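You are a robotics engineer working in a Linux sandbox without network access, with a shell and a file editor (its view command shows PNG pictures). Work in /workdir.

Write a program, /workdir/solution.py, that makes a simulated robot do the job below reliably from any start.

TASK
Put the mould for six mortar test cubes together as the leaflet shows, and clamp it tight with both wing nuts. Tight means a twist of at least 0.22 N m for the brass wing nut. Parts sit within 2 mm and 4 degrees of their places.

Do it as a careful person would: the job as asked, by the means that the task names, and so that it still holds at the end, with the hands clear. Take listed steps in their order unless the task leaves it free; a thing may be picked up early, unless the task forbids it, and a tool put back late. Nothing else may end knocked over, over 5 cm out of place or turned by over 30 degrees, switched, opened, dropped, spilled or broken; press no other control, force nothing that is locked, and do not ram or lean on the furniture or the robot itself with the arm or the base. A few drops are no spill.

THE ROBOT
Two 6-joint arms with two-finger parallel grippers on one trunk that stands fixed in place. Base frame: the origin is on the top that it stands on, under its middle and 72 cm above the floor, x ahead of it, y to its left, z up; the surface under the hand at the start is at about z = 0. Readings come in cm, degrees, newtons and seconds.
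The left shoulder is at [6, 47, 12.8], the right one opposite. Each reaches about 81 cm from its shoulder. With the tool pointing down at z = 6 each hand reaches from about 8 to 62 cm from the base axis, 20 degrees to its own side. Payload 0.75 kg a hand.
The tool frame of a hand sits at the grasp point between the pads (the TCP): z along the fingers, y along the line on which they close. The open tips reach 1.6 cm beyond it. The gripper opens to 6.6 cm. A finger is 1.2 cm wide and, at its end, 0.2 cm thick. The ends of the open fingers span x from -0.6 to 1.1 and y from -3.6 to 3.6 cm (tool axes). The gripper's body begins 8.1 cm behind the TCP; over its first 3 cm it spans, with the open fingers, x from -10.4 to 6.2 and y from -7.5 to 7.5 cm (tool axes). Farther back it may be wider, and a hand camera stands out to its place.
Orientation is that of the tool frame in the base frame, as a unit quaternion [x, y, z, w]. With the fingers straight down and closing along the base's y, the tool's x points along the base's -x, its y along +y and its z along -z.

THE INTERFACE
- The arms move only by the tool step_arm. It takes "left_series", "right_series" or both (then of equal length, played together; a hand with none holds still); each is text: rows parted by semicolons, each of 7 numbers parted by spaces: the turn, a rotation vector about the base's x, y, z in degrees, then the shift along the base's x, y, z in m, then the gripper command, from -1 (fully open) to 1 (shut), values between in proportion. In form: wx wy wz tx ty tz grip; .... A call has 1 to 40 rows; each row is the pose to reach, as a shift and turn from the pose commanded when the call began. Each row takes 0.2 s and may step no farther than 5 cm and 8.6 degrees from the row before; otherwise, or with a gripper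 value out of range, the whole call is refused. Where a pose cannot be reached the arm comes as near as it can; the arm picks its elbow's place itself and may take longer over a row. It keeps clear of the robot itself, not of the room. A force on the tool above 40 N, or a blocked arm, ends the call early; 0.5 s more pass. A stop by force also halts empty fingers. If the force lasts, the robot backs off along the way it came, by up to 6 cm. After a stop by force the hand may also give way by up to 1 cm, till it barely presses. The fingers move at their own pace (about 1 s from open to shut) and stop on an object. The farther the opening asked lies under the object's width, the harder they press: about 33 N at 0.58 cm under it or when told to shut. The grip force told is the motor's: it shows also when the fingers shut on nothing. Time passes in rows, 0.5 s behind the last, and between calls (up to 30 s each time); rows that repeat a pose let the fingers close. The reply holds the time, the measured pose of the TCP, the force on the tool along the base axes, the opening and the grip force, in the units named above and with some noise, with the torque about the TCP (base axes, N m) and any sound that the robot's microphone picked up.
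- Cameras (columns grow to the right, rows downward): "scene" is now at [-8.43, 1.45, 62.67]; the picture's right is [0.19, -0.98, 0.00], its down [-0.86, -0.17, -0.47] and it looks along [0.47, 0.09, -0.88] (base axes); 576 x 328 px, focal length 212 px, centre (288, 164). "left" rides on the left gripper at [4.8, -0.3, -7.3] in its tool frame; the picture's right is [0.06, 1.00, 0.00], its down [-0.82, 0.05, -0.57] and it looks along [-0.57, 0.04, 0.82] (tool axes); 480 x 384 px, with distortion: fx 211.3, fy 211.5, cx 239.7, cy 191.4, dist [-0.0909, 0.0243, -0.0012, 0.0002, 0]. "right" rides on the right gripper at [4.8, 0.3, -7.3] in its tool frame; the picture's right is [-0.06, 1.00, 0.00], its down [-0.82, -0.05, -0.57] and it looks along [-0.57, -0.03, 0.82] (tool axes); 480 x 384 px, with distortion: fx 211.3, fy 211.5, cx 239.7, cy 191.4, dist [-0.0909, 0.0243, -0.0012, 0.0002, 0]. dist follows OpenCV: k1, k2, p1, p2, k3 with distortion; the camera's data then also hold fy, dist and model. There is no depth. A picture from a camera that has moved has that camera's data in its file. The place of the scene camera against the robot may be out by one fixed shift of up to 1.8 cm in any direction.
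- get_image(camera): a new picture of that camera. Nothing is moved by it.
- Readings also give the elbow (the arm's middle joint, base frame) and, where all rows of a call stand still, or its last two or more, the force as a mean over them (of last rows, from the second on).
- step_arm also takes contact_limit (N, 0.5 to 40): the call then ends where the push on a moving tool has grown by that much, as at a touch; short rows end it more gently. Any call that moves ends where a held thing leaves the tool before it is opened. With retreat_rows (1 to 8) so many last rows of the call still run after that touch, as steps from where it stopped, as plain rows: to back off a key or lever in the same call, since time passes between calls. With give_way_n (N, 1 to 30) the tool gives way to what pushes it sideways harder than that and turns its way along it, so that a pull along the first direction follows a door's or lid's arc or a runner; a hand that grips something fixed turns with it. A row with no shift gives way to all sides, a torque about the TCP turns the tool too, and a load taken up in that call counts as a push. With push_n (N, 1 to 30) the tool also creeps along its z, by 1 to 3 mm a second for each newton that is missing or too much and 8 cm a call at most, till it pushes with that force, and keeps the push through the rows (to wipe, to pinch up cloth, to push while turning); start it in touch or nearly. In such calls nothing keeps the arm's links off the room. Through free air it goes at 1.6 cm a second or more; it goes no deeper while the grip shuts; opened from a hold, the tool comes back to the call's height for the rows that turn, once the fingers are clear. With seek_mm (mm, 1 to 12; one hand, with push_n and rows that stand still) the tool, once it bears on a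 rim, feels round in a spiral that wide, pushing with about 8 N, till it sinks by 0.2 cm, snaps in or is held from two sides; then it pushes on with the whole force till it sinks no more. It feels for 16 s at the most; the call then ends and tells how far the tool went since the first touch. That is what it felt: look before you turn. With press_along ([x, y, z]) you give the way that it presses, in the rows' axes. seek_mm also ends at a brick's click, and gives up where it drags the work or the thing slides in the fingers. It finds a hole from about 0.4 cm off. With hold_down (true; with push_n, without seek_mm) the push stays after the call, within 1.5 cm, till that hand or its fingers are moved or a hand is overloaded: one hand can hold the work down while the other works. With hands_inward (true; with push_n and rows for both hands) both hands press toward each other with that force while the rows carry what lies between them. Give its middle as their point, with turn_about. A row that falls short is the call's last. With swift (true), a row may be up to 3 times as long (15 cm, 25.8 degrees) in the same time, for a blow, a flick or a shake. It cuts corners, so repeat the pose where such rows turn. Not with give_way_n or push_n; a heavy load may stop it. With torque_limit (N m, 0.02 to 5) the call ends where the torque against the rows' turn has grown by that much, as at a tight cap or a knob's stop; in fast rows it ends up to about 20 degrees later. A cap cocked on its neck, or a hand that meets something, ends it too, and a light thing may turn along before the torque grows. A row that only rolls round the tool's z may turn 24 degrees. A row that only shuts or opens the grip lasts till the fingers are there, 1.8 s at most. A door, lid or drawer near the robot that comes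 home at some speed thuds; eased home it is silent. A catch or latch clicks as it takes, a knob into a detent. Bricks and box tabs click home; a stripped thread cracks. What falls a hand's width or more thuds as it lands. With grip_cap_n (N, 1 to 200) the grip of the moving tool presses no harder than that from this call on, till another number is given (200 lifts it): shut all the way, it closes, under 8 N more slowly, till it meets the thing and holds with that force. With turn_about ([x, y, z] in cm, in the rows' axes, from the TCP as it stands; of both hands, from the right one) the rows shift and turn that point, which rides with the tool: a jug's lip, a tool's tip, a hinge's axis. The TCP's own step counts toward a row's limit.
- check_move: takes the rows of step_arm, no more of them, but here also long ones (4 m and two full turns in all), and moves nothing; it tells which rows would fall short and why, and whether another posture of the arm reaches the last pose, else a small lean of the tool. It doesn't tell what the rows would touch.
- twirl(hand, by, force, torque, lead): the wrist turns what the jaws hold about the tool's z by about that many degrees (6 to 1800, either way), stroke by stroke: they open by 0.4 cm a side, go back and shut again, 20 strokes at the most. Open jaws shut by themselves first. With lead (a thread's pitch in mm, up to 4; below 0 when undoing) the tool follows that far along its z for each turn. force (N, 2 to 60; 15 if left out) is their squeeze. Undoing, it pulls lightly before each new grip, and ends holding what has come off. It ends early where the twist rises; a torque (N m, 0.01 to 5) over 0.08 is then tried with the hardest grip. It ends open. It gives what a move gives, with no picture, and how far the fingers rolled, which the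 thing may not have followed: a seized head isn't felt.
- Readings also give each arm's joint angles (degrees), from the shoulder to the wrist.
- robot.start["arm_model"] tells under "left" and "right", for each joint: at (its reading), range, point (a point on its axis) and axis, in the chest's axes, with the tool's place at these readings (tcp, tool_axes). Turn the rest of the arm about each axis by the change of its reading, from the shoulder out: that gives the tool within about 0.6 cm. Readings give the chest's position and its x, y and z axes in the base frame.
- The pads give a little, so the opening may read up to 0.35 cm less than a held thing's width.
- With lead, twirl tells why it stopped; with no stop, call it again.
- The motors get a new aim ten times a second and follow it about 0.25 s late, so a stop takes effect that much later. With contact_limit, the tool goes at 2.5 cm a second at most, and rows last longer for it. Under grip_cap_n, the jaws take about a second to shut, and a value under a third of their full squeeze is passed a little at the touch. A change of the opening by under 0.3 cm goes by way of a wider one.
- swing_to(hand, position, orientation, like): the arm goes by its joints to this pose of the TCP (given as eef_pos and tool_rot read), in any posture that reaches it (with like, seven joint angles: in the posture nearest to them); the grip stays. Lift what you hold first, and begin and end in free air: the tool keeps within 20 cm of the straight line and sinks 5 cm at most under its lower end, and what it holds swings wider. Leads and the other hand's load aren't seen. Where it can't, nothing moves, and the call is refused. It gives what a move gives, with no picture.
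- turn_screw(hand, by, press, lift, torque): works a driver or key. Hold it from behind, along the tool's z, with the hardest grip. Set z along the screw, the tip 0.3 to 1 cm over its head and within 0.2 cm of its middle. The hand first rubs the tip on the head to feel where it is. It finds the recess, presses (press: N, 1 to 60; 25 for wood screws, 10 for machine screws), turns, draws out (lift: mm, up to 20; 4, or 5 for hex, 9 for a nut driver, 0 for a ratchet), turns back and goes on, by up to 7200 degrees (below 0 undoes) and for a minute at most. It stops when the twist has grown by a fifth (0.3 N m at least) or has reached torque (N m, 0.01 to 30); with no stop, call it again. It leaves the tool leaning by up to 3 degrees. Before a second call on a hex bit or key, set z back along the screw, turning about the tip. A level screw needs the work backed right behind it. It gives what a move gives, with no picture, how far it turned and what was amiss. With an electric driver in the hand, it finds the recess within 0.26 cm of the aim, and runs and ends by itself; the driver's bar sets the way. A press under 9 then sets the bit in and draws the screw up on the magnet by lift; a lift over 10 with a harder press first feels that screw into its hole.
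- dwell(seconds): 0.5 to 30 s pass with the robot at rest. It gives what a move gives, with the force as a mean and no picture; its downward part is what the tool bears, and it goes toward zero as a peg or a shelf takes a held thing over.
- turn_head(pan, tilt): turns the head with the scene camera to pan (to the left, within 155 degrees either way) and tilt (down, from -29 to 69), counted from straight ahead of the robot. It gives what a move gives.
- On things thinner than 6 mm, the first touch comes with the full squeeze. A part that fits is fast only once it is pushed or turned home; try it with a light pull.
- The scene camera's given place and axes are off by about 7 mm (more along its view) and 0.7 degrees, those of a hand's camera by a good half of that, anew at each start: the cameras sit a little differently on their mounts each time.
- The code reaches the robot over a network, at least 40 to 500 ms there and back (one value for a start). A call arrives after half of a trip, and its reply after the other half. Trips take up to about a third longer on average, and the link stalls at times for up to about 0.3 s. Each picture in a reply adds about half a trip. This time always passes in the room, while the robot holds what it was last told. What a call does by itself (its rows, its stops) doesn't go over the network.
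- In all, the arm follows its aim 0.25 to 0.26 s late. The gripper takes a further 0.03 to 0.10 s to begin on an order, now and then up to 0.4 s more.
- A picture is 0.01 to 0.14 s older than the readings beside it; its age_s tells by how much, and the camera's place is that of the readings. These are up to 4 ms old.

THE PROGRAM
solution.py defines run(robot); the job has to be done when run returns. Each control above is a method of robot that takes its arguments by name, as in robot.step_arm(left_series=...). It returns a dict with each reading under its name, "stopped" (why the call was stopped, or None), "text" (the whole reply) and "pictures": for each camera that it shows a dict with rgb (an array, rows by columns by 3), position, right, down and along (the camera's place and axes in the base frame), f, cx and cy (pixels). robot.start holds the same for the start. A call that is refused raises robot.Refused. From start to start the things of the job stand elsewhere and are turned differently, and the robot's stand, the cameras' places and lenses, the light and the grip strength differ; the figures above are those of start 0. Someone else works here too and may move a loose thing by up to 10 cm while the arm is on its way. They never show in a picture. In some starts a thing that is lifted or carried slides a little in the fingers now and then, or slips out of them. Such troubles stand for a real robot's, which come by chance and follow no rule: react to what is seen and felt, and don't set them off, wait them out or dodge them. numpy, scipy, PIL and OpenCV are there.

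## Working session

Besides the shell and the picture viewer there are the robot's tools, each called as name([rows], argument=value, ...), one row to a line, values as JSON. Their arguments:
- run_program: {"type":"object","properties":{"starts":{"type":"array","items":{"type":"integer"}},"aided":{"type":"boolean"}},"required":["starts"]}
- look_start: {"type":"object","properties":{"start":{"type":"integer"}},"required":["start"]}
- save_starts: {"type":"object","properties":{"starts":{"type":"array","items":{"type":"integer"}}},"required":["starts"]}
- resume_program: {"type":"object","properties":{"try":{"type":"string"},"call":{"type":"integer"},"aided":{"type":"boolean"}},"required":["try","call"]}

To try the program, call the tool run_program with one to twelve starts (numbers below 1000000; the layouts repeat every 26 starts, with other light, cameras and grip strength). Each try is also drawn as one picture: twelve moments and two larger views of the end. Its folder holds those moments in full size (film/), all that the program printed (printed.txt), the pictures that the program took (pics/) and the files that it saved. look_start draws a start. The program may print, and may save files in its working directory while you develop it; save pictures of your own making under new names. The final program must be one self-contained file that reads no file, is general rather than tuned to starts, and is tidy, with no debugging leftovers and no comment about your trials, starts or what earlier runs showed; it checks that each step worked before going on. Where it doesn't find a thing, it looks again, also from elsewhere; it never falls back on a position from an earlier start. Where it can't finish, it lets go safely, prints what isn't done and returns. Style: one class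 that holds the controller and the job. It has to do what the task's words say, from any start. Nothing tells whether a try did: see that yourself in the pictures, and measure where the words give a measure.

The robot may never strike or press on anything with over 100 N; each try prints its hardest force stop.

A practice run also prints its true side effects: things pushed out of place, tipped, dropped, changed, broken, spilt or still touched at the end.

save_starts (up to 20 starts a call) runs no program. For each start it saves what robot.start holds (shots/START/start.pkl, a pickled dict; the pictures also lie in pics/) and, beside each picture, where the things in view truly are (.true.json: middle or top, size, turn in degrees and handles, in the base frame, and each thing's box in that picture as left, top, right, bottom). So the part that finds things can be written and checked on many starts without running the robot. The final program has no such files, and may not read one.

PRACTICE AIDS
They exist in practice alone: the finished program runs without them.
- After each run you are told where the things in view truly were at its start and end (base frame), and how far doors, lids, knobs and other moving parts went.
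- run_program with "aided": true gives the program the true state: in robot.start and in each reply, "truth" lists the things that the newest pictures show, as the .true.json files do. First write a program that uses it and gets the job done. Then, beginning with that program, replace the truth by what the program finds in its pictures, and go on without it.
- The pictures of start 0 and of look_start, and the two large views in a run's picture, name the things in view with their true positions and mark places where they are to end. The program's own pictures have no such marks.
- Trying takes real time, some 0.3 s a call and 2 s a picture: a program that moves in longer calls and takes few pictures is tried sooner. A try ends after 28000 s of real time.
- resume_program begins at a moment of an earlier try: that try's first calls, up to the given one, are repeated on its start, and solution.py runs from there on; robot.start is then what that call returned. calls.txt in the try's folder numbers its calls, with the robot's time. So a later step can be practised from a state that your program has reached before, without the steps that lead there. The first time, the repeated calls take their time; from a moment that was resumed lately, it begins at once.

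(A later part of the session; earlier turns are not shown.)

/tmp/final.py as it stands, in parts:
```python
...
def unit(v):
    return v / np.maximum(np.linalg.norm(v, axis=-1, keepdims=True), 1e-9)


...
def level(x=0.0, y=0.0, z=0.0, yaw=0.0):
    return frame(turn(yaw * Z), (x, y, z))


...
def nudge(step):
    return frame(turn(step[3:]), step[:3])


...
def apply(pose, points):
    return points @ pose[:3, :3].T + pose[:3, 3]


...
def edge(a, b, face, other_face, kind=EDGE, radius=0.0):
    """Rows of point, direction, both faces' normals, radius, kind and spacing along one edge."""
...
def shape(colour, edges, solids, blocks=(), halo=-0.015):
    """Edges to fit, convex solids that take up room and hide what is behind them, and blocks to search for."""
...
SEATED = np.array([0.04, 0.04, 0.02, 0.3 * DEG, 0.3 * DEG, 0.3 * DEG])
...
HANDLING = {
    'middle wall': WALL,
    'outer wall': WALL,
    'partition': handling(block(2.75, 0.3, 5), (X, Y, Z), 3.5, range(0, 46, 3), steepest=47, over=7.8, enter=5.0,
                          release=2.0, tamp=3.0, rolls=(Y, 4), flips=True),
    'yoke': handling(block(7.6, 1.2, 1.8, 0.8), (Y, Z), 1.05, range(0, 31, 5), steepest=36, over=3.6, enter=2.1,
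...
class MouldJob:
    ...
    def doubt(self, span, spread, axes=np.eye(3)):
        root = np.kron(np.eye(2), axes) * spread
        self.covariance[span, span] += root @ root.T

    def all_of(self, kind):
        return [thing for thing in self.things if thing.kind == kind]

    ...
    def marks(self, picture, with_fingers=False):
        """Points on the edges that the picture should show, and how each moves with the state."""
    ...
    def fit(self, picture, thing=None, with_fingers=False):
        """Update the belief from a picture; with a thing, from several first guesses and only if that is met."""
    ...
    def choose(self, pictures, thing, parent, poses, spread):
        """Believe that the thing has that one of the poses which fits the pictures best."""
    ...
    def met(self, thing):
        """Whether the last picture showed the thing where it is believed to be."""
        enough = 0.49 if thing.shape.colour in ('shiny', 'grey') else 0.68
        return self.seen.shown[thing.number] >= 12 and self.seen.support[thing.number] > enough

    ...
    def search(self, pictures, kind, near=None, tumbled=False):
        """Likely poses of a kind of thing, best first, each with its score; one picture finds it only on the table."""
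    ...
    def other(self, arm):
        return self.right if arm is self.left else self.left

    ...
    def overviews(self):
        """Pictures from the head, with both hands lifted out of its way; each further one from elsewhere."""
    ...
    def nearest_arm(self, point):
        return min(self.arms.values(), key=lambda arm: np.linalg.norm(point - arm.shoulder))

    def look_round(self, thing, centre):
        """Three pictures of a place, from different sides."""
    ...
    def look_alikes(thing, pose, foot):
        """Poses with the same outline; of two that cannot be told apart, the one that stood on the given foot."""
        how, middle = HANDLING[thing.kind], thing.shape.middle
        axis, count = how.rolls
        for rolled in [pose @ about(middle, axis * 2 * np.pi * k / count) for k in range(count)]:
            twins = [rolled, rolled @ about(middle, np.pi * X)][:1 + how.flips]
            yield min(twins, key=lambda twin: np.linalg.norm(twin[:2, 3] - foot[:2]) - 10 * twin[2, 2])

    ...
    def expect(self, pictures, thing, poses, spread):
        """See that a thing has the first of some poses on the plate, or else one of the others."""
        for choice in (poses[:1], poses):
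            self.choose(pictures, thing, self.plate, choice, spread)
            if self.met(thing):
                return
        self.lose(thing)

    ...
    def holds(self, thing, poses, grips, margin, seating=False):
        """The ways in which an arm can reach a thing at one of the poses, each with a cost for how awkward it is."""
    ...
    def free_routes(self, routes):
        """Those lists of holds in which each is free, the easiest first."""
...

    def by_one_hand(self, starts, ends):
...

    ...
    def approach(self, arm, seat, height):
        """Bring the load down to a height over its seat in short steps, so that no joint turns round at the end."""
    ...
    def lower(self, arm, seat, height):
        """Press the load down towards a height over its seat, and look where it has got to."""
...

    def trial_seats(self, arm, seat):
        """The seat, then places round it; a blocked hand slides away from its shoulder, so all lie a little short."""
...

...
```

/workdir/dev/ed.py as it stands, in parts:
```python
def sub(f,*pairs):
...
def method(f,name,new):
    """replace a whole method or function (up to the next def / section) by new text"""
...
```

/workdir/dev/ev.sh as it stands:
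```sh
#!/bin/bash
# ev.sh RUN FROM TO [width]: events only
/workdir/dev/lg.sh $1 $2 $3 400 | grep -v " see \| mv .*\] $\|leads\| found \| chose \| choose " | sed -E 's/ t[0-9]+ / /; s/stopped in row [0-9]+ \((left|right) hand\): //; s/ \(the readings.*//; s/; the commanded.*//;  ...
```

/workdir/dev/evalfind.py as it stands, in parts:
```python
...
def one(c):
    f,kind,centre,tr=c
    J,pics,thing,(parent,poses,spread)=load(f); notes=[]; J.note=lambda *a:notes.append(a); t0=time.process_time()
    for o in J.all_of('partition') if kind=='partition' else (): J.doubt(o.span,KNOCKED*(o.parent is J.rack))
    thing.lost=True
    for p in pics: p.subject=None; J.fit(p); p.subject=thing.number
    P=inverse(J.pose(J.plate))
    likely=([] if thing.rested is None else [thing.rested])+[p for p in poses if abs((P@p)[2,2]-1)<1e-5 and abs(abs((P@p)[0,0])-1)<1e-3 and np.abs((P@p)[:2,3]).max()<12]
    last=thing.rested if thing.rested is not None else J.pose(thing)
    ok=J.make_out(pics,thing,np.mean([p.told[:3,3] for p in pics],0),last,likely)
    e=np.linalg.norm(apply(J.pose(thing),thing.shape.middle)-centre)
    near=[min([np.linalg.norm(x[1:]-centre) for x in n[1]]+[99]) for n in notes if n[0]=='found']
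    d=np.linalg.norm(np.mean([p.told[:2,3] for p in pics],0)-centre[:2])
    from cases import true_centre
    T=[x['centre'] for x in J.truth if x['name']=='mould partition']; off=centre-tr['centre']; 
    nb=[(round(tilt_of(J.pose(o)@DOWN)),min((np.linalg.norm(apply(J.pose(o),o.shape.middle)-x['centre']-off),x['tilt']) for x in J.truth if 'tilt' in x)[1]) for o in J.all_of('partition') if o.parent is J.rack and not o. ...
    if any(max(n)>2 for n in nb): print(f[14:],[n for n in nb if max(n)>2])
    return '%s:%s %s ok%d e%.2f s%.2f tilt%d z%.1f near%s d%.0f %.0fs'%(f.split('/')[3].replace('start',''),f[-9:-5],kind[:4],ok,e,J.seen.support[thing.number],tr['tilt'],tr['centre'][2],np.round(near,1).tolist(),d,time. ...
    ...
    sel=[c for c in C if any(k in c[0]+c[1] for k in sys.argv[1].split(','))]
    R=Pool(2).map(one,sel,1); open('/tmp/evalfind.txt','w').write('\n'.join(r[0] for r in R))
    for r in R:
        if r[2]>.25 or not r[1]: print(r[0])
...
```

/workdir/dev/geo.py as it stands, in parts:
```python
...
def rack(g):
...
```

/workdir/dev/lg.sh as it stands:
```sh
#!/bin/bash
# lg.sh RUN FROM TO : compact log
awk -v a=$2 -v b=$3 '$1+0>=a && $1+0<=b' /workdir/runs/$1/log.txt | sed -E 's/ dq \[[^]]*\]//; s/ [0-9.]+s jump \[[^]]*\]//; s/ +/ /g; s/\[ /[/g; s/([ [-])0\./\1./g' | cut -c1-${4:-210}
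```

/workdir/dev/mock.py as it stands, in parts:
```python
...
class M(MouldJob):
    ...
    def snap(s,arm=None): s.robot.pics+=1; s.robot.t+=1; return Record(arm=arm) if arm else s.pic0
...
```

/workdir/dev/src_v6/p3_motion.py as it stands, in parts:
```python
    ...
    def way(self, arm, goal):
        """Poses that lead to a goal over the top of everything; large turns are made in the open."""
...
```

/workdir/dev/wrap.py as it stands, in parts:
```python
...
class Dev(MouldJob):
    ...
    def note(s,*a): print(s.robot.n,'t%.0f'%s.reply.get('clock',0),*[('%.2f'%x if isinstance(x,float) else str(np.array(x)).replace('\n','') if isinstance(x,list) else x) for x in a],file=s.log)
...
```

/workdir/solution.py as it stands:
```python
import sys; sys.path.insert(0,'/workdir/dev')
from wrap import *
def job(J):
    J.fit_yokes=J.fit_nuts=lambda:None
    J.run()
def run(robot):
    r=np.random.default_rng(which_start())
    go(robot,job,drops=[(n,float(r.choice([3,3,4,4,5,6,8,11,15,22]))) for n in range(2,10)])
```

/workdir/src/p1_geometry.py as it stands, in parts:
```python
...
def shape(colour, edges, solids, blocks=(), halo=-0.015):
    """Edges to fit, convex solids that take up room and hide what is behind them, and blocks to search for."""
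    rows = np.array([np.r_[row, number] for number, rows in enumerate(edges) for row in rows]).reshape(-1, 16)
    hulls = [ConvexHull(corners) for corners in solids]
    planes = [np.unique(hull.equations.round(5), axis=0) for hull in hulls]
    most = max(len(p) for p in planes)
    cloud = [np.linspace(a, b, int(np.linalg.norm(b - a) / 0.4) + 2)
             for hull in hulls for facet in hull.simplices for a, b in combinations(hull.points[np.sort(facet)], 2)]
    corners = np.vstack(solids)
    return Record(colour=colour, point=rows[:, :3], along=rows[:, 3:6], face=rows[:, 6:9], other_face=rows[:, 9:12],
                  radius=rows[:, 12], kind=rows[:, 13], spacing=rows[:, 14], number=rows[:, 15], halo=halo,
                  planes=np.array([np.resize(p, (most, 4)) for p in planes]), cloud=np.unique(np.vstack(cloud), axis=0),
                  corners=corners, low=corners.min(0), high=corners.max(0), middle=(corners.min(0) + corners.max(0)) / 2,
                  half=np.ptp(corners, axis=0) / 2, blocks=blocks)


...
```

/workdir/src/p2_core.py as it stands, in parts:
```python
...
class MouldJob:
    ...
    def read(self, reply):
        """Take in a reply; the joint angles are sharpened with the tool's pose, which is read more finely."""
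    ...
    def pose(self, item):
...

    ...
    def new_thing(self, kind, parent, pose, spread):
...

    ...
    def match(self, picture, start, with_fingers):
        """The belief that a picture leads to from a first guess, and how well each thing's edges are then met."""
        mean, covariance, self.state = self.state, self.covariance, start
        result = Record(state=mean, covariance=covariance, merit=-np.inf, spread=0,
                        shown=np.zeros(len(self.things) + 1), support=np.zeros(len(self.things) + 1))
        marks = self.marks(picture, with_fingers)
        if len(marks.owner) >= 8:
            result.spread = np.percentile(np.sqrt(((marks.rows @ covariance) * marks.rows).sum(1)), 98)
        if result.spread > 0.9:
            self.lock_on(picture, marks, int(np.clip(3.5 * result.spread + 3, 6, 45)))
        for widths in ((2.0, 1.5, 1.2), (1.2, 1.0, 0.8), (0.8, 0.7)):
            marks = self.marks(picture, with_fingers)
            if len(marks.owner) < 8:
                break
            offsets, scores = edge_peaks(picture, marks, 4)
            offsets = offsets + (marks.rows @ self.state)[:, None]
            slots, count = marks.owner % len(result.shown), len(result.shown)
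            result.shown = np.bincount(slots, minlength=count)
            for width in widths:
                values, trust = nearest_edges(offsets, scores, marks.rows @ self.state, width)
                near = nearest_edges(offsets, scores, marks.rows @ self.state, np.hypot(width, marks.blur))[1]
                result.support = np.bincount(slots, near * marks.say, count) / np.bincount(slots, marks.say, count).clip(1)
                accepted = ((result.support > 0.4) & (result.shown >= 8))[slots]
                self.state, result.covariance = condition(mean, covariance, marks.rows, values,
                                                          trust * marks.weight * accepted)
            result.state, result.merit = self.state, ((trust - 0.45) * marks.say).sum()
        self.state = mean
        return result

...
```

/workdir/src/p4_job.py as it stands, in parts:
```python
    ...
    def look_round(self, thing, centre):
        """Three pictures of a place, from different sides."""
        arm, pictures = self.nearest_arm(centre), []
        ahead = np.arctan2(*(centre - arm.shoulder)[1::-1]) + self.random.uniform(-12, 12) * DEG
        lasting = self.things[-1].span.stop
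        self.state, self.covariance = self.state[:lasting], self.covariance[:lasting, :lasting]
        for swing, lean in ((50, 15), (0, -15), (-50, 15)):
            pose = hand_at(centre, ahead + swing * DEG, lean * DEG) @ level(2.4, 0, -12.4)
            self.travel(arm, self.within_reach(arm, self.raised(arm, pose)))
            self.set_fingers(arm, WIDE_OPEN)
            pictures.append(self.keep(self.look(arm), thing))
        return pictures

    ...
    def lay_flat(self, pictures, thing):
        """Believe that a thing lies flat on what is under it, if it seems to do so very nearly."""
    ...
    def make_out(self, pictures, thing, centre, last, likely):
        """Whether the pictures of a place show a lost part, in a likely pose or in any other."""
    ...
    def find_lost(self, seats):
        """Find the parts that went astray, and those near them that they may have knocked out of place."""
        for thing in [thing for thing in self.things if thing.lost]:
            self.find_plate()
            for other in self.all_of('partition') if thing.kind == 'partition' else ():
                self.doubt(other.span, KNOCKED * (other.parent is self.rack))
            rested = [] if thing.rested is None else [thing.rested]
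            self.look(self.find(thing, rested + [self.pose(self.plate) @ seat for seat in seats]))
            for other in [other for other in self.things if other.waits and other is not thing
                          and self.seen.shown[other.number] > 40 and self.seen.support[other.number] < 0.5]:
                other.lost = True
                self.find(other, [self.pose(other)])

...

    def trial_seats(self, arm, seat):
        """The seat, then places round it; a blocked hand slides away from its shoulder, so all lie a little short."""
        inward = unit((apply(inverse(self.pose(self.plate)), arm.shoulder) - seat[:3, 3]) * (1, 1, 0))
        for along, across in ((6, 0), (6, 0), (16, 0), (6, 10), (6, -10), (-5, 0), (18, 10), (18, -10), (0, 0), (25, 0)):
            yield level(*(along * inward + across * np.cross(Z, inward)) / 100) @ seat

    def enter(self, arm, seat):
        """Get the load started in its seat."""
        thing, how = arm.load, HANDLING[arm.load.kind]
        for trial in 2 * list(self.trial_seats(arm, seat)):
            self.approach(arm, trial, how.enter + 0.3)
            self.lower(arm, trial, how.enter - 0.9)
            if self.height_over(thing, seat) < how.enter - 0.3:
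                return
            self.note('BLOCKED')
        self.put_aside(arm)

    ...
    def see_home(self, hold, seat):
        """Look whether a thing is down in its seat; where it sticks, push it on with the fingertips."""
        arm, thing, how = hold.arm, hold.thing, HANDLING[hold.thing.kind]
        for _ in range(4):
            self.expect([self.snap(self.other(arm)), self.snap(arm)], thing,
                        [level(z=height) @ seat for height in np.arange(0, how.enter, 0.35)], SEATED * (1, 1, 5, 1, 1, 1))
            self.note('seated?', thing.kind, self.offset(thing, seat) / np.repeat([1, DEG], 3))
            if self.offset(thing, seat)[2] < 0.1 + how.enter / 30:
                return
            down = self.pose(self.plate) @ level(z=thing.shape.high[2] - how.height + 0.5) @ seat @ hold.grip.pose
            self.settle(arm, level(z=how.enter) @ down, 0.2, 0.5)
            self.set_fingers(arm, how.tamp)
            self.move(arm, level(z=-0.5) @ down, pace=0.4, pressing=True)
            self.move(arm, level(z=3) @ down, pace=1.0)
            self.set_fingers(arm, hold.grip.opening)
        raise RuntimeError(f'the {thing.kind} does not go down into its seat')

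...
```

```bash
cd /workdir; dev/ev.sh 030_start225 296 425 170 | grep -v "offset\|lowered\|flat?" | head -40
```

```text
298 INDUCED DROP [4, np.float64(3.74276040250131)] [23.83 -10.39 13.69]
299 LOST partition 4 [23.85 -11.19 9.63] ['move' 'play' 'play' 'send' 'send'] None
315 chosen True .81 [-1.00 .01 -.01 23.93 .01 -.05 -1.00 -8.86 -.01 -1.00 .05 1.71]
316 plan partition right .00 5.00 10 left .01 5.50 .00 True [29.00 12.54 1.01]
320 mv r 6 at [24.10 -11.32 6.99] F [-2.80 -5.70 -4.40] the force on the tool passed its limit at 50 N
325 grip partition 5.49 [.03 .01 .07 .21 .18 -.23]
326 plan partition right 45.00 5.50 .00 right 44.99 5.50 .00 True [28.99 12.53 1.01]
341 grip partition 5.65 [-.38 .24 .30 -.57 -.09 .08]
343 LOST partition 4 [26.17 -11.06 5.52] ['move' 'play' 'play' 'send' 'send'] None
360 chosen True .79 [.93 -.03 .37 22.97 .37 .11 -.92 -16.53 -.02 .99 .12 1.55]
361 plan partition right .02 5.00 10 left .03 5.50 .00 True [29.04 12.54 1.00]
372 mv r 2 at [24.27 -18.82 3.26] F [2.80 3.70 -2.00] the force on the tool passed its limit at 40 N
373 grip partition 4.92 [.02 .10 -.02 -.05 -.27 -.35]
396 grip partition 5.39 [-.22 -.08 -.07 .35 -.46 -.35]
423 seated? partition [-.02 -.01 -.01 -.24 -.04 .06]
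423 plan partition left 11.28 5.50 .00 left 12.04 5.50 .00 True [29.95 18.03 1.01]
```

```bash
cd /workdir; grep part /tmp/evalfind.txt | awk '{print $5}' | sort | head -12 | tr '\n' ' '; echo; grep -v part /tmp/evalfind.txt | awk '{print $5,$2}' | sort | head -8 | tr '\n' ' '; echo; python3 - <<'E'
s=open('/workdir/dev/evalfind.py').read()
s=s.replace("    e=np.linalg","""    first=thing; thing=J.new_thing(kind,None,J.pose(first),ON_TABLE); thing.lost=True
    for p in pics: p.subject=thing.number
    ok=J.make_out(pics,thing,np.mean([p.told[:3,3] for p in pics],0),last,likely)
    return '%.2f/%d'%(J.seen.support[thing.number],J.seen.shown[thing.number]),1,0
    e=np.linalg""",1).replace("    for r in R:","    print(*sorted(r[0] for r in R))\n    for r in R:").replace('/tmp/evalfind.txt','/tmp/neg.txt')
open('/tmp/neg.py','w').write(s)
E
python3 /tmp/neg.py partition
```

```text
s0.70 s0.71 s0.72 s0.73 s0.74 s0.77 s0.77 s0.78 s0.78 s0.79 s0.79 s0.79 
s0.78 nut s0.81 nut s0.81 nut s0.82 nut s0.82 nut s0.82 yoke s0.83 nut s0.84 nut 
0.00/0 0.00/0 0.00/0 0.00/0 0.00/0 0.00/0 0.00/0 0.00/57 0.24/12 0.26/13 0.28/11 0.28/20 0.29/8 0.32/10 0.32/11 0.33/20 0.34/25 0.35/133 0.45/94 0.46/68 0.47/124 0.49/118 0.51/183 0.52/141 0.52/23 0.52/85 0.54/10 0.54/71 0.54/9 0.55/153 0.55/79 0.55/95 0.57/122 0.57/123 0.58/11 0.58/117 0.58/26 0.60/148 0.61/192 0.61/203 0.61/70 0.62/101 0.62/127 0.64/224 0.64/99 0.66/115 0.66/150 0.67/23 0.68/113 0.68/124 0.71/120 0.72/114 0.72/17 0.73/106 0.75/70 0.75/84 0.78/78 0.80/103 0.80/34 0.83/62
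60 of 60
```

```bash
cd /workdir; cat > /tmp/e.py <<'E'
from ed import *
method('p4','make_out','''
    def make_out(self, pictures, thing, centre, last, likely):
        """Believe in the pose, likely or not, in which pictures of a place show a lost part best; tells how well."""
        poses, middle, half = list(likely), thing.shape.middle, thing.shape.half
        for tumbled, count in ((True, 4), (False, 2)):
            found = self.search(pictures, thing.kind, centre, tumbled)[:count]
            self.note('found', [np.r_[score, apply(pose, thing.shape.middle)] for score, pose in found])
            poses += [pose for score, rough in found if score > 0.6 * found[0][0]
                      for pose in self.look_alikes(thing, rough, last[:3, 3])]
        spread = np.r_[0.3, 0.3, 0.3, 0.25 / np.sqrt(half @ half - half ** 2)]
        for _ in range(3):
            self.choose(pictures, thing, None, poses, spread)
            self.note('chosen', self.met(thing), self.seen.support[thing.number], self.pose(thing)[:3].ravel())
            if not 0.35 < self.seen.support[thing.number] < 0.76:
                break
            steps = self.random.normal(size=(16, 6)) * spread * np.linspace(0, 3, 16)[:, None]
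            poses = [self.pose(thing) @ level(*middle) @ nudge(step) @ level(*-middle) for step in steps]
        return self.seen.support[thing.number] * self.met(thing)
''')
method('p4','find','''
    def find(self, thing, likely):
        """Look for a part that has been moved or has fallen; it may lie in any way. Tells the arm that saw it."""
        kind, last, middle = thing.kind, self.pose(thing), thing.shape.middle
        visited, under = [], apply(last, middle) * (1, 1, 0) + 2 * Z
        for needed, picture in zip((0.66, 0.66, 0), self.overviews()):
            self.fit(picture)
            leads = [(score, apply(pose, middle)) for score, pose in self.search([picture], kind, tumbled=True)[:6]]
            leads = sorted(leads + [(0.55, under)], key=lambda lead: np.linalg.norm(lead[1] - under) / 50 - lead[0])
            self.note('leads', [np.r_[score, centre] for score, centre in leads])
            visited = visited if needed else []
            fresh = (centre for _, centre in leads if all(np.linalg.norm(centre - place) > 5 for place in visited))
            for centre in islice(fresh, 3):
                visited.append(centre)
                pictures = self.look_round(thing, centre)
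                if self.make_out(pictures, thing, centre, last, likely) > needed:
                    self.lay_flat(pictures, thing)
                    self.note('flat?', self.seen.support[thing.number], self.pose(thing)[:3].ravel())
                    return self.nearest_arm(centre)
                thing.lost = True
        raise RuntimeError(f'the {kind} cannot be found')
''')
E
PYTHONPATH=dev python3 /tmp/e.py; cat dev/build.py; python3 dev/build.py /tmp/final.py; awk 'length>120 {print FILENAME": "FNR": "$0}' /tmp/final.py; cat src/p3_motion.py
```

```text
"""dev-only: src/p*.py -> final single file without the logging lines"""
import glob,ast,sys,re
src=''.join(open(f).read() for f in sorted(glob.glob('/workdir/src/p*.py')))
lines=src.split('\n'); drop=set()
for n in ast.walk(ast.parse(src)):
    if isinstance(n,ast.Expr) and isinstance(n.value,ast.Call) and isinstance(n.value.func,ast.Attribute) and n.value.func.attr in('note','checkpoint'):
        drop|=set(range(n.lineno-1,n.end_lineno))
out='\n'.join(l for i,l in enumerate(lines) if i not in drop)
ast.parse(out)
assert 'note(' not in out and 'checkpoint' not in out
dest=sys.argv[1] if len(sys.argv)>1 else '/workdir/solution.py'
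open(dest,'w').write(out)
t=ast.parse(out)
names=[n.name for n in ast.walk(t) if isinstance(n,ast.FunctionDef)]+[x.id for n in t.body if isinstance(n,ast.Assign) for tg in n.targets for x in ast.walk(tg) if isinstance(x,ast.Name)]
print('unused:',[n for n in names if len(re.findall(r'\b'+n+r'\b',out))<2 and n!='__init__'])
print(len(out.split('\n')),'lines; over 120:',[(i+1,len(l)) for i,l in enumerate(out.split('\n')) if len(l)>120])
unused: []
1964 lines; over 120: [(182, 121), (230, 121), (866, 123), (1455, 121), (1474, 121), (1751, 121), (1777, 122), (1811, 121), (1951, 122)]
/tmp/final.py: 182:                   corners=corners, low=corners.min(0), high=corners.max(0), middle=(corners.min(0) + corners.max(0)) / 2,
/tmp/final.py: 230:             edges.append(edge(corners[i - 1] + end - chamfer * up, corners[i] + end - chamfer * up, out, unit(up + out)))
/tmp/final.py: 866:                 result.support = np.bincount(slots, near * marks.say, count) / np.bincount(slots, marks.say, count).clip(1)
/tmp/final.py: 1455:                 route = self.by_one_hand(starts, self.holds(thing, [spot @ rest], [start.grip for start in starts], 0.2))
/tmp/final.py: 1474:             tools = [(hold.arm, pose @ hold.grip.pose @ level(z=-back)) for hold in (giving, taking) for back in (0, 16)]
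/tmp/final.py: 1751:         for along, across in ((6, 0), (6, 0), (16, 0), (6, 10), (6, -10), (-5, 0), (18, 10), (18, -10), (0, 0), (25, 0)):
/tmp/final.py: 1777:                         [level(z=height) @ seat for height in np.arange(0, how.enter, 0.35)], SEATED * (1, 1, 5, 1, 1, 1))
/tmp/final.py: 1811:         for hold, in islice(self.free_routes([hold] for hold in self.holds(yoke, places, HANDLING['yoke'].usual, 0)), 1):
/tmp/final.py: 1951:                  ('the partitions', self.fit_partitions), ('the yokes', self.fit_yokes), ('the wing nuts', self.fit_nuts)]
    # ------------------------------------------------------------------------ moving

    def swing(self, arm, joints):
        """Go by the joints to these angles; the commanded pose is then known exactly."""
        pose = forward(arm, joints + SAG)[0]
        with suppress(self.robot.Refused):
            self.read(self.robot.swing_to(hand=arm.name, position=pose[:3, 3].tolist(),
                                          orientation=Rotation.from_matrix(pose[:3, :3]).as_quat().tolist(),
                                          like=np.insert(joints / DEG, 2, 0).tolist()))
            arm.aim, arm.sag = joints + SAG, SAG

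    def take_aim(self, arm):
        """After a stop, or at the start: command the pose that the arm already has."""
        arm.aim, arm.sag = arm.joints, SAG
        self.swing(arm, arm.joints)

    @staticmethod
    def series(arm, aims, grip):
        """The robot's rows that lead the commanded pose through sets of joint angles."""
        origin = forward(arm, arm.aim)[0]
        steps = [gap(forward(arm, aim)[0], origin) for aim in aims]
        rows = [np.r_[step[3:] / DEG, step[:3] / 100, grip] for step in steps]
        return {arm.name + '_series': ';'.join(' '.join(f'{value:.6f}' for value in row) for row in rows)}

    def send(self, arm, aims, **limits):
        """Play one row for each set of joint angles; tells why the call was stopped, if it was."""
        self.read(self.robot.step_arm(**self.series(arm, aims, arm.grip), **limits))
        arm.aim, stopped = aims[-1], self.reply['stopped']
        if stopped:
            self.take_aim(arm)
        if arm.load and (arm.opening < arm.hold.grip.width / 2 or 'left the tool' in (stopped or '')):
            self.lose(arm.load)
        return stopped

    def play(self, arm, path, pressing=False, **limits):
        """Send the joints along a path, aiming ahead by each one's sag and by the dead band it has to take up."""
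        for first in range(0, len(path), 26):
            aims, last = [arm.aim], arm.joints
            slack = old_slack = np.clip(arm.aim - arm.sag - last, -arm.band, arm.band)
            for joints in path[first:first + 26]:
                slack, last = np.clip(slack + 20 * (joints - last), -arm.band, arm.band), joints
                step = gap(forward(arm, joints + arm.sag + slack)[0], forward(arm, aims[-1])[0])
                parts = int(max(np.linalg.norm(step[:3]) / 4.6, np.linalg.norm(step[3:]) / (8.2 * DEG))) + 1
                aims += list(np.linspace(aims[-1], joints + arm.sag + slack, parts + 1)[1:])
            stopped = self.send(arm, aims[1:] + aims[-1:], **limits)
            if stopped:
                return stopped
            lag, taken_up = arm.aim - arm.sag - arm.joints, np.abs(slack) > 0.99 * arm.band
            surprise = (lag - np.where(taken_up, slack, np.clip(lag, -arm.band, arm.band))) * (not pressing)
            if np.abs(surprise).max() > 3 * DEG:
                self.take_aim(arm)
                return 'it fell short'
            if len(path) < 6:
                turned = taken_up & (slack * old_slack < 0)
                arm.band = np.clip(arm.band + 0.12 * turned * surprise * np.sign(slack), DEAD_BAND / 2, DEAD_BAND * 2)
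            arm.sag = arm.sag + 0.6 * surprise
        return None

    def joints_for(self, arm, pose, joints):
        offsets = self.state[arm.offsets]
        return backward(arm, pose @ inverse(nudge(self.state[arm.wobble])), joints + offsets) - offsets

    def arc(self, arm, joints, goal):
        """Joint angles that lead evenly to a pose, lifted where they would take the tool too low."""
        last = self.joints_for(arm, goal, usual_joints(arm, goal))
        path, top = [], max(goal[2, 3], forward(arm, joints)[0][2, 3])
        for part in eased(np.abs(last - joints).max() / (4 * DEG))[:-1]:
            between = joints + part * (last - joints)
            pose = forward(arm, between)[0]
            lift = np.clip(self.raised(arm, pose)[2, 3] - pose[2, 3], 0, max(0, top - pose[2, 3]))
            path.append(backward(arm, level(z=lift) @ pose, between))
        return path + [last]

    def path(self, arm, goals, pace):
        """Joint angles that take the tool through true poses: along straight lines, where the joints allow it."""
        start, path = self.pose(arm), [arm.joints]
        for goal in goals:
            part = [path[-1]]
            for pose in line(arm, start, goal, pace):
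                part.append(self.joints_for(arm, pose, part[-1]))
            awkward = pace > 2 and not all(usual_posture(arm, joints) for joints in part[1:])
            path += self.arc(arm, path[-1], goal) if awkward and within_limits(arm, goal) else part[1:]
            start = goal
        return path[1:]

    def move(self, arm, *goals, pace=3.2, **options):
        return self.play(arm, self.path(arm, goals, pace), **options)

    def miss(self, arm, goal):
        """How far, sideways and in height, the fingertips or the foot of the load are off their goal."""
        points = np.array([(0.3, 3, 1.6), (0.3, -3, 1.6), (0.3, 0, -3)])
        if arm.load:
            foot = box(arm.load.shape.low, arm.load.shape.high * (1, 1, 0.5))
            points = apply(inverse(self.pose(arm)) @ self.pose(arm.load), foot)
        errors = apply(goal, points) - apply(self.pose(arm), points)
        return np.hypot(*errors[:, :2].T).max(), np.abs(errors[:, 2]).max()

    def settle(self, arm, goal, sideways, height):
        """Correct the tool until its readings put it at the goal."""
        for _ in range(5):
            if np.all(np.less(self.miss(arm, goal), (sideways, height))):
                return
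            self.move(arm, goal, pace=1.5)

    @staticmethod
    def rolled(arm):
        """The last joint's angle, counted clockwise as seen from behind the tool."""
        return arm.joints[5] * np.sign(arm.axes[5] @ arm.home_tool[:3, 2])

    def roll(self, arm, angle, pace, **limits):
        """Turn the last joint alone, clockwise as seen from behind; the shoulder is eased first, lest it creep."""
        easy = np.where(np.arange(6) == 1, arm.joints + arm.sag, arm.aim)
        if np.abs(easy - arm.aim).max() > 0.25 * DEG:
            self.send(arm, [easy] * 2)
        step = angle * np.sign(arm.axes[5] @ arm.home_tool[:3, 2]) * np.eye(6)[5]
        aims = list(np.linspace(arm.aim, arm.aim + step, int(abs(angle) / pace) + 2)[1:])
        return self.send(arm, aims + aims[-1:] * 2, **limits)

    def set_fingers(self, arm, opening):
        if grip_command(opening) != arm.grip:
            arm.grip = grip_command(opening)
            self.send(arm, [arm.aim] * 2)

    @staticmethod
    def excess(arm, pose):
        """By how much the wrist would have to stretch beyond its reach."""
        return np.linalg.norm(wrist_from_shoulder(arm, pose)) - WRIST_REACH

    def within_reach(self, arm, pose):
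        """The pose, drawn towards the shoulder or away from it as far as it has to be."""
        outward = (pose[:3, 3] - arm.shoulder) * (1, 1, 0)
        pose = level(*unit(outward) * max(0, NEAREST - np.linalg.norm(outward))) @ pose
        for _ in range(3):
            inward = -unit(wrist_from_shoulder(arm, pose) * (1, 1, 0))
            pose = level(*inward * max(0, self.excess(arm, pose) + 0.5)) @ pose
        return pose

    def can_reach(self, arm, pose):
        return self.excess(arm, pose) < 0 and abs(hand_angles(arm, pose)[0] - bearing(arm, pose)) < 160 * DEG

    def clear_of_base(self, arm, pose, opening, margin):
        """Whether the robot lets the hand come this near to the arm's own base, and nearer by a margin."""
        if np.hypot(*(cloud_of(hand_bodies(pose, opening)) - arm.shoulder)[:, :2].T).min() > 13.5:
            return True
        pose = level(*unit((arm.shoulder - pose[:3, 3]) * (1, 1, 0)) * margin) @ pose
        path = self.path(arm, [frame(pose[:3, :3], (27, 28 * arm.side, 20)), level(z=8) @ pose, pose], 5)
        aims = [joints + arm.sag for joints in path[::-3][::-1]]
        return 'fall short' not in self.robot.check_move(**self.series(arm, aims, grip_command(opening)))['text']

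    def raised(self, arm, *poses):
        """The first pose, lifted till the hand and its load pass over everything in all of them."""
        corners = [apply(pose, body.corners) for body, pose in hand_bodies(SAME, WIDE_OPEN)]
        if arm.load:
            corners.append(apply(inverse(self.pose(arm)) @ self.pose(arm.load), arm.load.shape.corners))
        lowest = min(apply(pose, np.vstack(corners))[:, 2].min() for pose in poses)
        tallest = max([apply(pose, body.corners)[:, 2].max() for body, pose in self.standing()] + [STUD_TOP])
        return level(z=max(0, tallest + 1.8 - lowest)) @ poses[0]

    def standing(self, but=None):
        """The shapes and poses of the things that no hand holds."""
        return [(thing.shape, self.pose(thing)) for thing in self.things
                if thing is not but and not thing.lost and not hasattr(thing.parent, 'joints')]

    def way(self, arm, goal):
        """Poses that lead to a goal over the top of everything; large turns are made in the open."""
        start = self.pose(arm)
        stops = [self.within_reach(arm, self.raised(arm, pose)) for pose in (start, goal)]
        (yaw, tilt), (last_yaw, last_tilt) = hand_angles(arm, start), hand_angles(arm, goal)
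        if np.hypot(last_yaw - yaw, np.linalg.norm(last_tilt - tilt)) > 60 * DEG:
            ends = [frame(stop[:3, :3], (25, 20 * arm.side, max(stop[2, 3] for stop in stops))) for stop in stops]
            place = self.raised(arm, *line(arm, *ends, 3))[:3, 3]
            turning = [self.within_reach(arm, frame(end[:3, :3], place)) for end in ends]
            stops[1:1] = [stop for stop in turning if within_limits(arm, stop)]
        path = [start]
        for stop in stops + [goal]:
            if np.abs(gap(stop, path[-1]) * np.repeat([1, 20], 3)).max() > 0.3:
                path.append(stop)
        return path[1:]

    def travel(self, arm, goal):
        """Go to a pose, with the other arm out of the way; after a stop, draw back and try once more."""
        other = self.other(arm)
        for _ in range(2):
            path = self.way(arm, goal)
            if any((stop[1, 3] - self.pose(other)[1, 3]) * arm.side < 16 for stop in path[1:] + [goal]):
                self.park(other)
            stopped = self.move(arm, *path)
            if not stopped:
                if np.delete(np.abs(arm.sag - SAG), 1).max() > 0.9 * DEG:
                    self.swing(arm, self.joints_for(arm, goal, arm.joints))
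                return
            self.move(arm, self.within_reach(arm, level(0, 2 * arm.side, 5) @ self.pose(arm)), pace=1.5)
            if not usual_posture(arm, arm.joints):
                self.swing(arm, usual_joints(arm, hand_at((27, 28 * arm.side, 26), -55 * DEG * arm.side)))
        raise RuntimeError(f'the {arm.name} arm was stopped on its way: {stopped}')

    def other(self, arm):
        return self.right if arm is self.left else self.left

    def park(self, arm):
        self.travel(arm, hand_at((23, 28 * arm.side, 22), -55 * DEG * arm.side))
```

```bash
cd /workdir; cat > /tmp/e.py <<'E'
from ed import *
sub('p4','''            for other in self.all_of('partition') if thing.kind == 'partition' else ():
                self.doubt(other.span, KNOCKED * (other.parent is self.rack))
''','',
'''        """Three pictures of a place, from different sides."""''','''        """Three pictures of a place, from different sides; a falling partition may have tilted those in the rack."""''',
'''        for swing, lean in ((50, 15), (0, -15), (-50, 15)):''','''        for other in self.all_of(thing.kind):
            self.doubt(other.span, KNOCKED * (other.parent is self.rack))
        for swing, lean in ((50, 15), (0, -15), (-50, 15)):''',
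'''                route = self.by_one_hand(starts, self.holds(thing, [spot @ rest], [start.grip for start in starts], 0.2))
                if route:
''','''                ends = self.holds(thing, [spot @ rest], [start.grip for start in starts], 0.2)
                if route := self.by_one_hand(starts, ends):
''',
'''            tools = [(hold.arm, pose @ hold.grip.pose @ level(z=-back)) for hold in (giving, taking) for back in (0, 16)]
''','''            tools = [(hold.arm, pose @ hold.grip.pose @ level(z=z)) for hold in (giving, taking) for z in (0, -16)]
''',
'''        for along, across in ((6, 0), (6, 0), (16, 0), (6, 10), (6, -10), (-5, 0), (18, 10), (18, -10), (0, 0), (25, 0)):
            yield level(*(along * inward + across * np.cross(Z, inward)) / 100) @ seat
''','''        for along, across in zip((0.6, 0.6, 1.6, 0.6, 0.6, -0.5, 1.8, 1.8, 0, 2.5), (0, 0, 0, 1, -1, 0, 1, -1, 0, 0)):
            yield level(*(along * inward + across * np.cross(Z, inward)) / 10) @ seat
''',
'''            self.expect([self.snap(self.other(arm)), self.snap(arm)], thing,
                        [level(z=height) @ seat for height in np.arange(0, how.enter, 0.35)], SEATED * (1, 1, 5, 1, 1, 1))
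''','''            poses = [level(z=height) @ seat for height in np.arange(0, how.enter, 0.35)]
            self.expect([self.snap(self.other(arm)), self.snap(arm)], thing, poses, SEATED * (1, 1, 5, 1, 1, 1))
''',
'''        for hold, in islice(self.free_routes([hold] for hold in self.holds(yoke, places, HANDLING['yoke'].usual, 0)), 1):
''','''        holds = self.holds(yoke, places, HANDLING['yoke'].usual, 0)
        for hold, in islice(self.free_routes([hold] for hold in holds), 1):
''',
'''                 ('the partitions', self.fit_partitions), ('the yokes', self.fit_yokes), ('the wing nuts', self.fit_nuts)]
''','''                 ('the partitions', self.fit_partitions), ('the yokes', self.fit_yokes),
                 ('the wing nuts', self.fit_nuts)]
''','trial_seats(self','places_round(self','for trial in 2 * list(self.trial_seats(arm, seat)):','for place in 2 * list(self.places_round(arm, seat)):','self.approach(arm, trial,','self.approach(arm, place,','self.lower(arm, trial,','self.lower(arm, place,')
sub('p2','''                result.support = np.bincount(slots, near * marks.say, count) / np.bincount(slots, marks.say, count).clip(1)
''','''                result.support = np.bincount(slots, near * marks.say, count) / say
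''','''            result.shown = np.bincount(slots, minlength=count)
''','''            result.shown, say = np.bincount(slots, minlength=count), np.bincount(slots, marks.say, count).clip(1)
''')
sub('p1','''    corners = np.vstack(solids)
''','''    corners = np.vstack(solids)
    low, high = corners.min(0), corners.max(0)
''','''                  corners=corners, low=corners.min(0), high=corners.max(0), middle=(corners.min(0) + corners.max(0)) / 2,
                  half=np.ptp(corners, axis=0) / 2, blocks=blocks)''','''                  corners=corners, low=low, high=high, middle=(low + high) / 2, half=(high - low) / 2, blocks=blocks)''',
'''            edges.append(edge(corners[i - 1] + end - chamfer * up, corners[i] + end - chamfer * up, out, unit(up + out)))
''','''            edges.append(edge(*corners[[i - 1, i]] + end - chamfer * up, out, unit(up + out)))
''')
E
PYTHONPATH=dev python3 /tmp/e.py; python3 dev/build.py /tmp/final.py; head -16 /tmp/final.py; cat /tmp/m.py | head; (time python3 dev/mock.py '[0,7]' "$(cat /tmp/m.py)") 2>&1 | tail -8 | cut -c1-300
```

```text
unused: []
1966 lines; over 120: []
"""Put the mould for six mortar cubes together and clamp it with both wing nuts.

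Lengths are in cm and angles in radians unless a name says otherwise.  One Kalman filter holds the
poses of the parts, the errors of the joints and the mounts of the cameras; it is fed by fitting the
edges of the parts' models to the pictures.  A part's frame has its origin in the middle of its foot,
x across the mould, y along it and z up.
"""
from contextlib import suppress
from itertools import combinations, islice, product
from types import SimpleNamespace as Record

import cv2
import numpy as np
from scipy.spatial import ConvexHull, cKDTree
from scipy.spatial.transform import Rotation

J.screw_down=lambda hold,seat: J.let_go(hold.arm,J.plate,seat,SEATED)
J.prepare(); J.fit_walls(); J.fit_partitions(); J.fit_yokes(); J.fit_nuts(); J.withdraw()
0 | c313 | k27 | t1061 | cpu11 | l0 l0 l0 r0 r9 r24 l21 r0 r0 r15 r30 r0 r0>14,0 l0 l0 l20>14,-0 r0
7 | c312 | k0 | t1059 | cpu8 | l0 l0 l10 r0 r0 r12 r27 r0 r0 r6 r21 r0 r0>16,0 l0 l0 l0>18,0 r0

real	0m19.420s
user	0m19.201s
sys	0m0.090s
```

```bash
cd /workdir; cp solution.py dev/stub_stress.py; python3 dev/build.py; cp solution.py dev/final_a.py; rm -rf runs/00* runs/01* runs/02[0-6]*
```

```text
unused: []
1966 lines; over 120: []
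```

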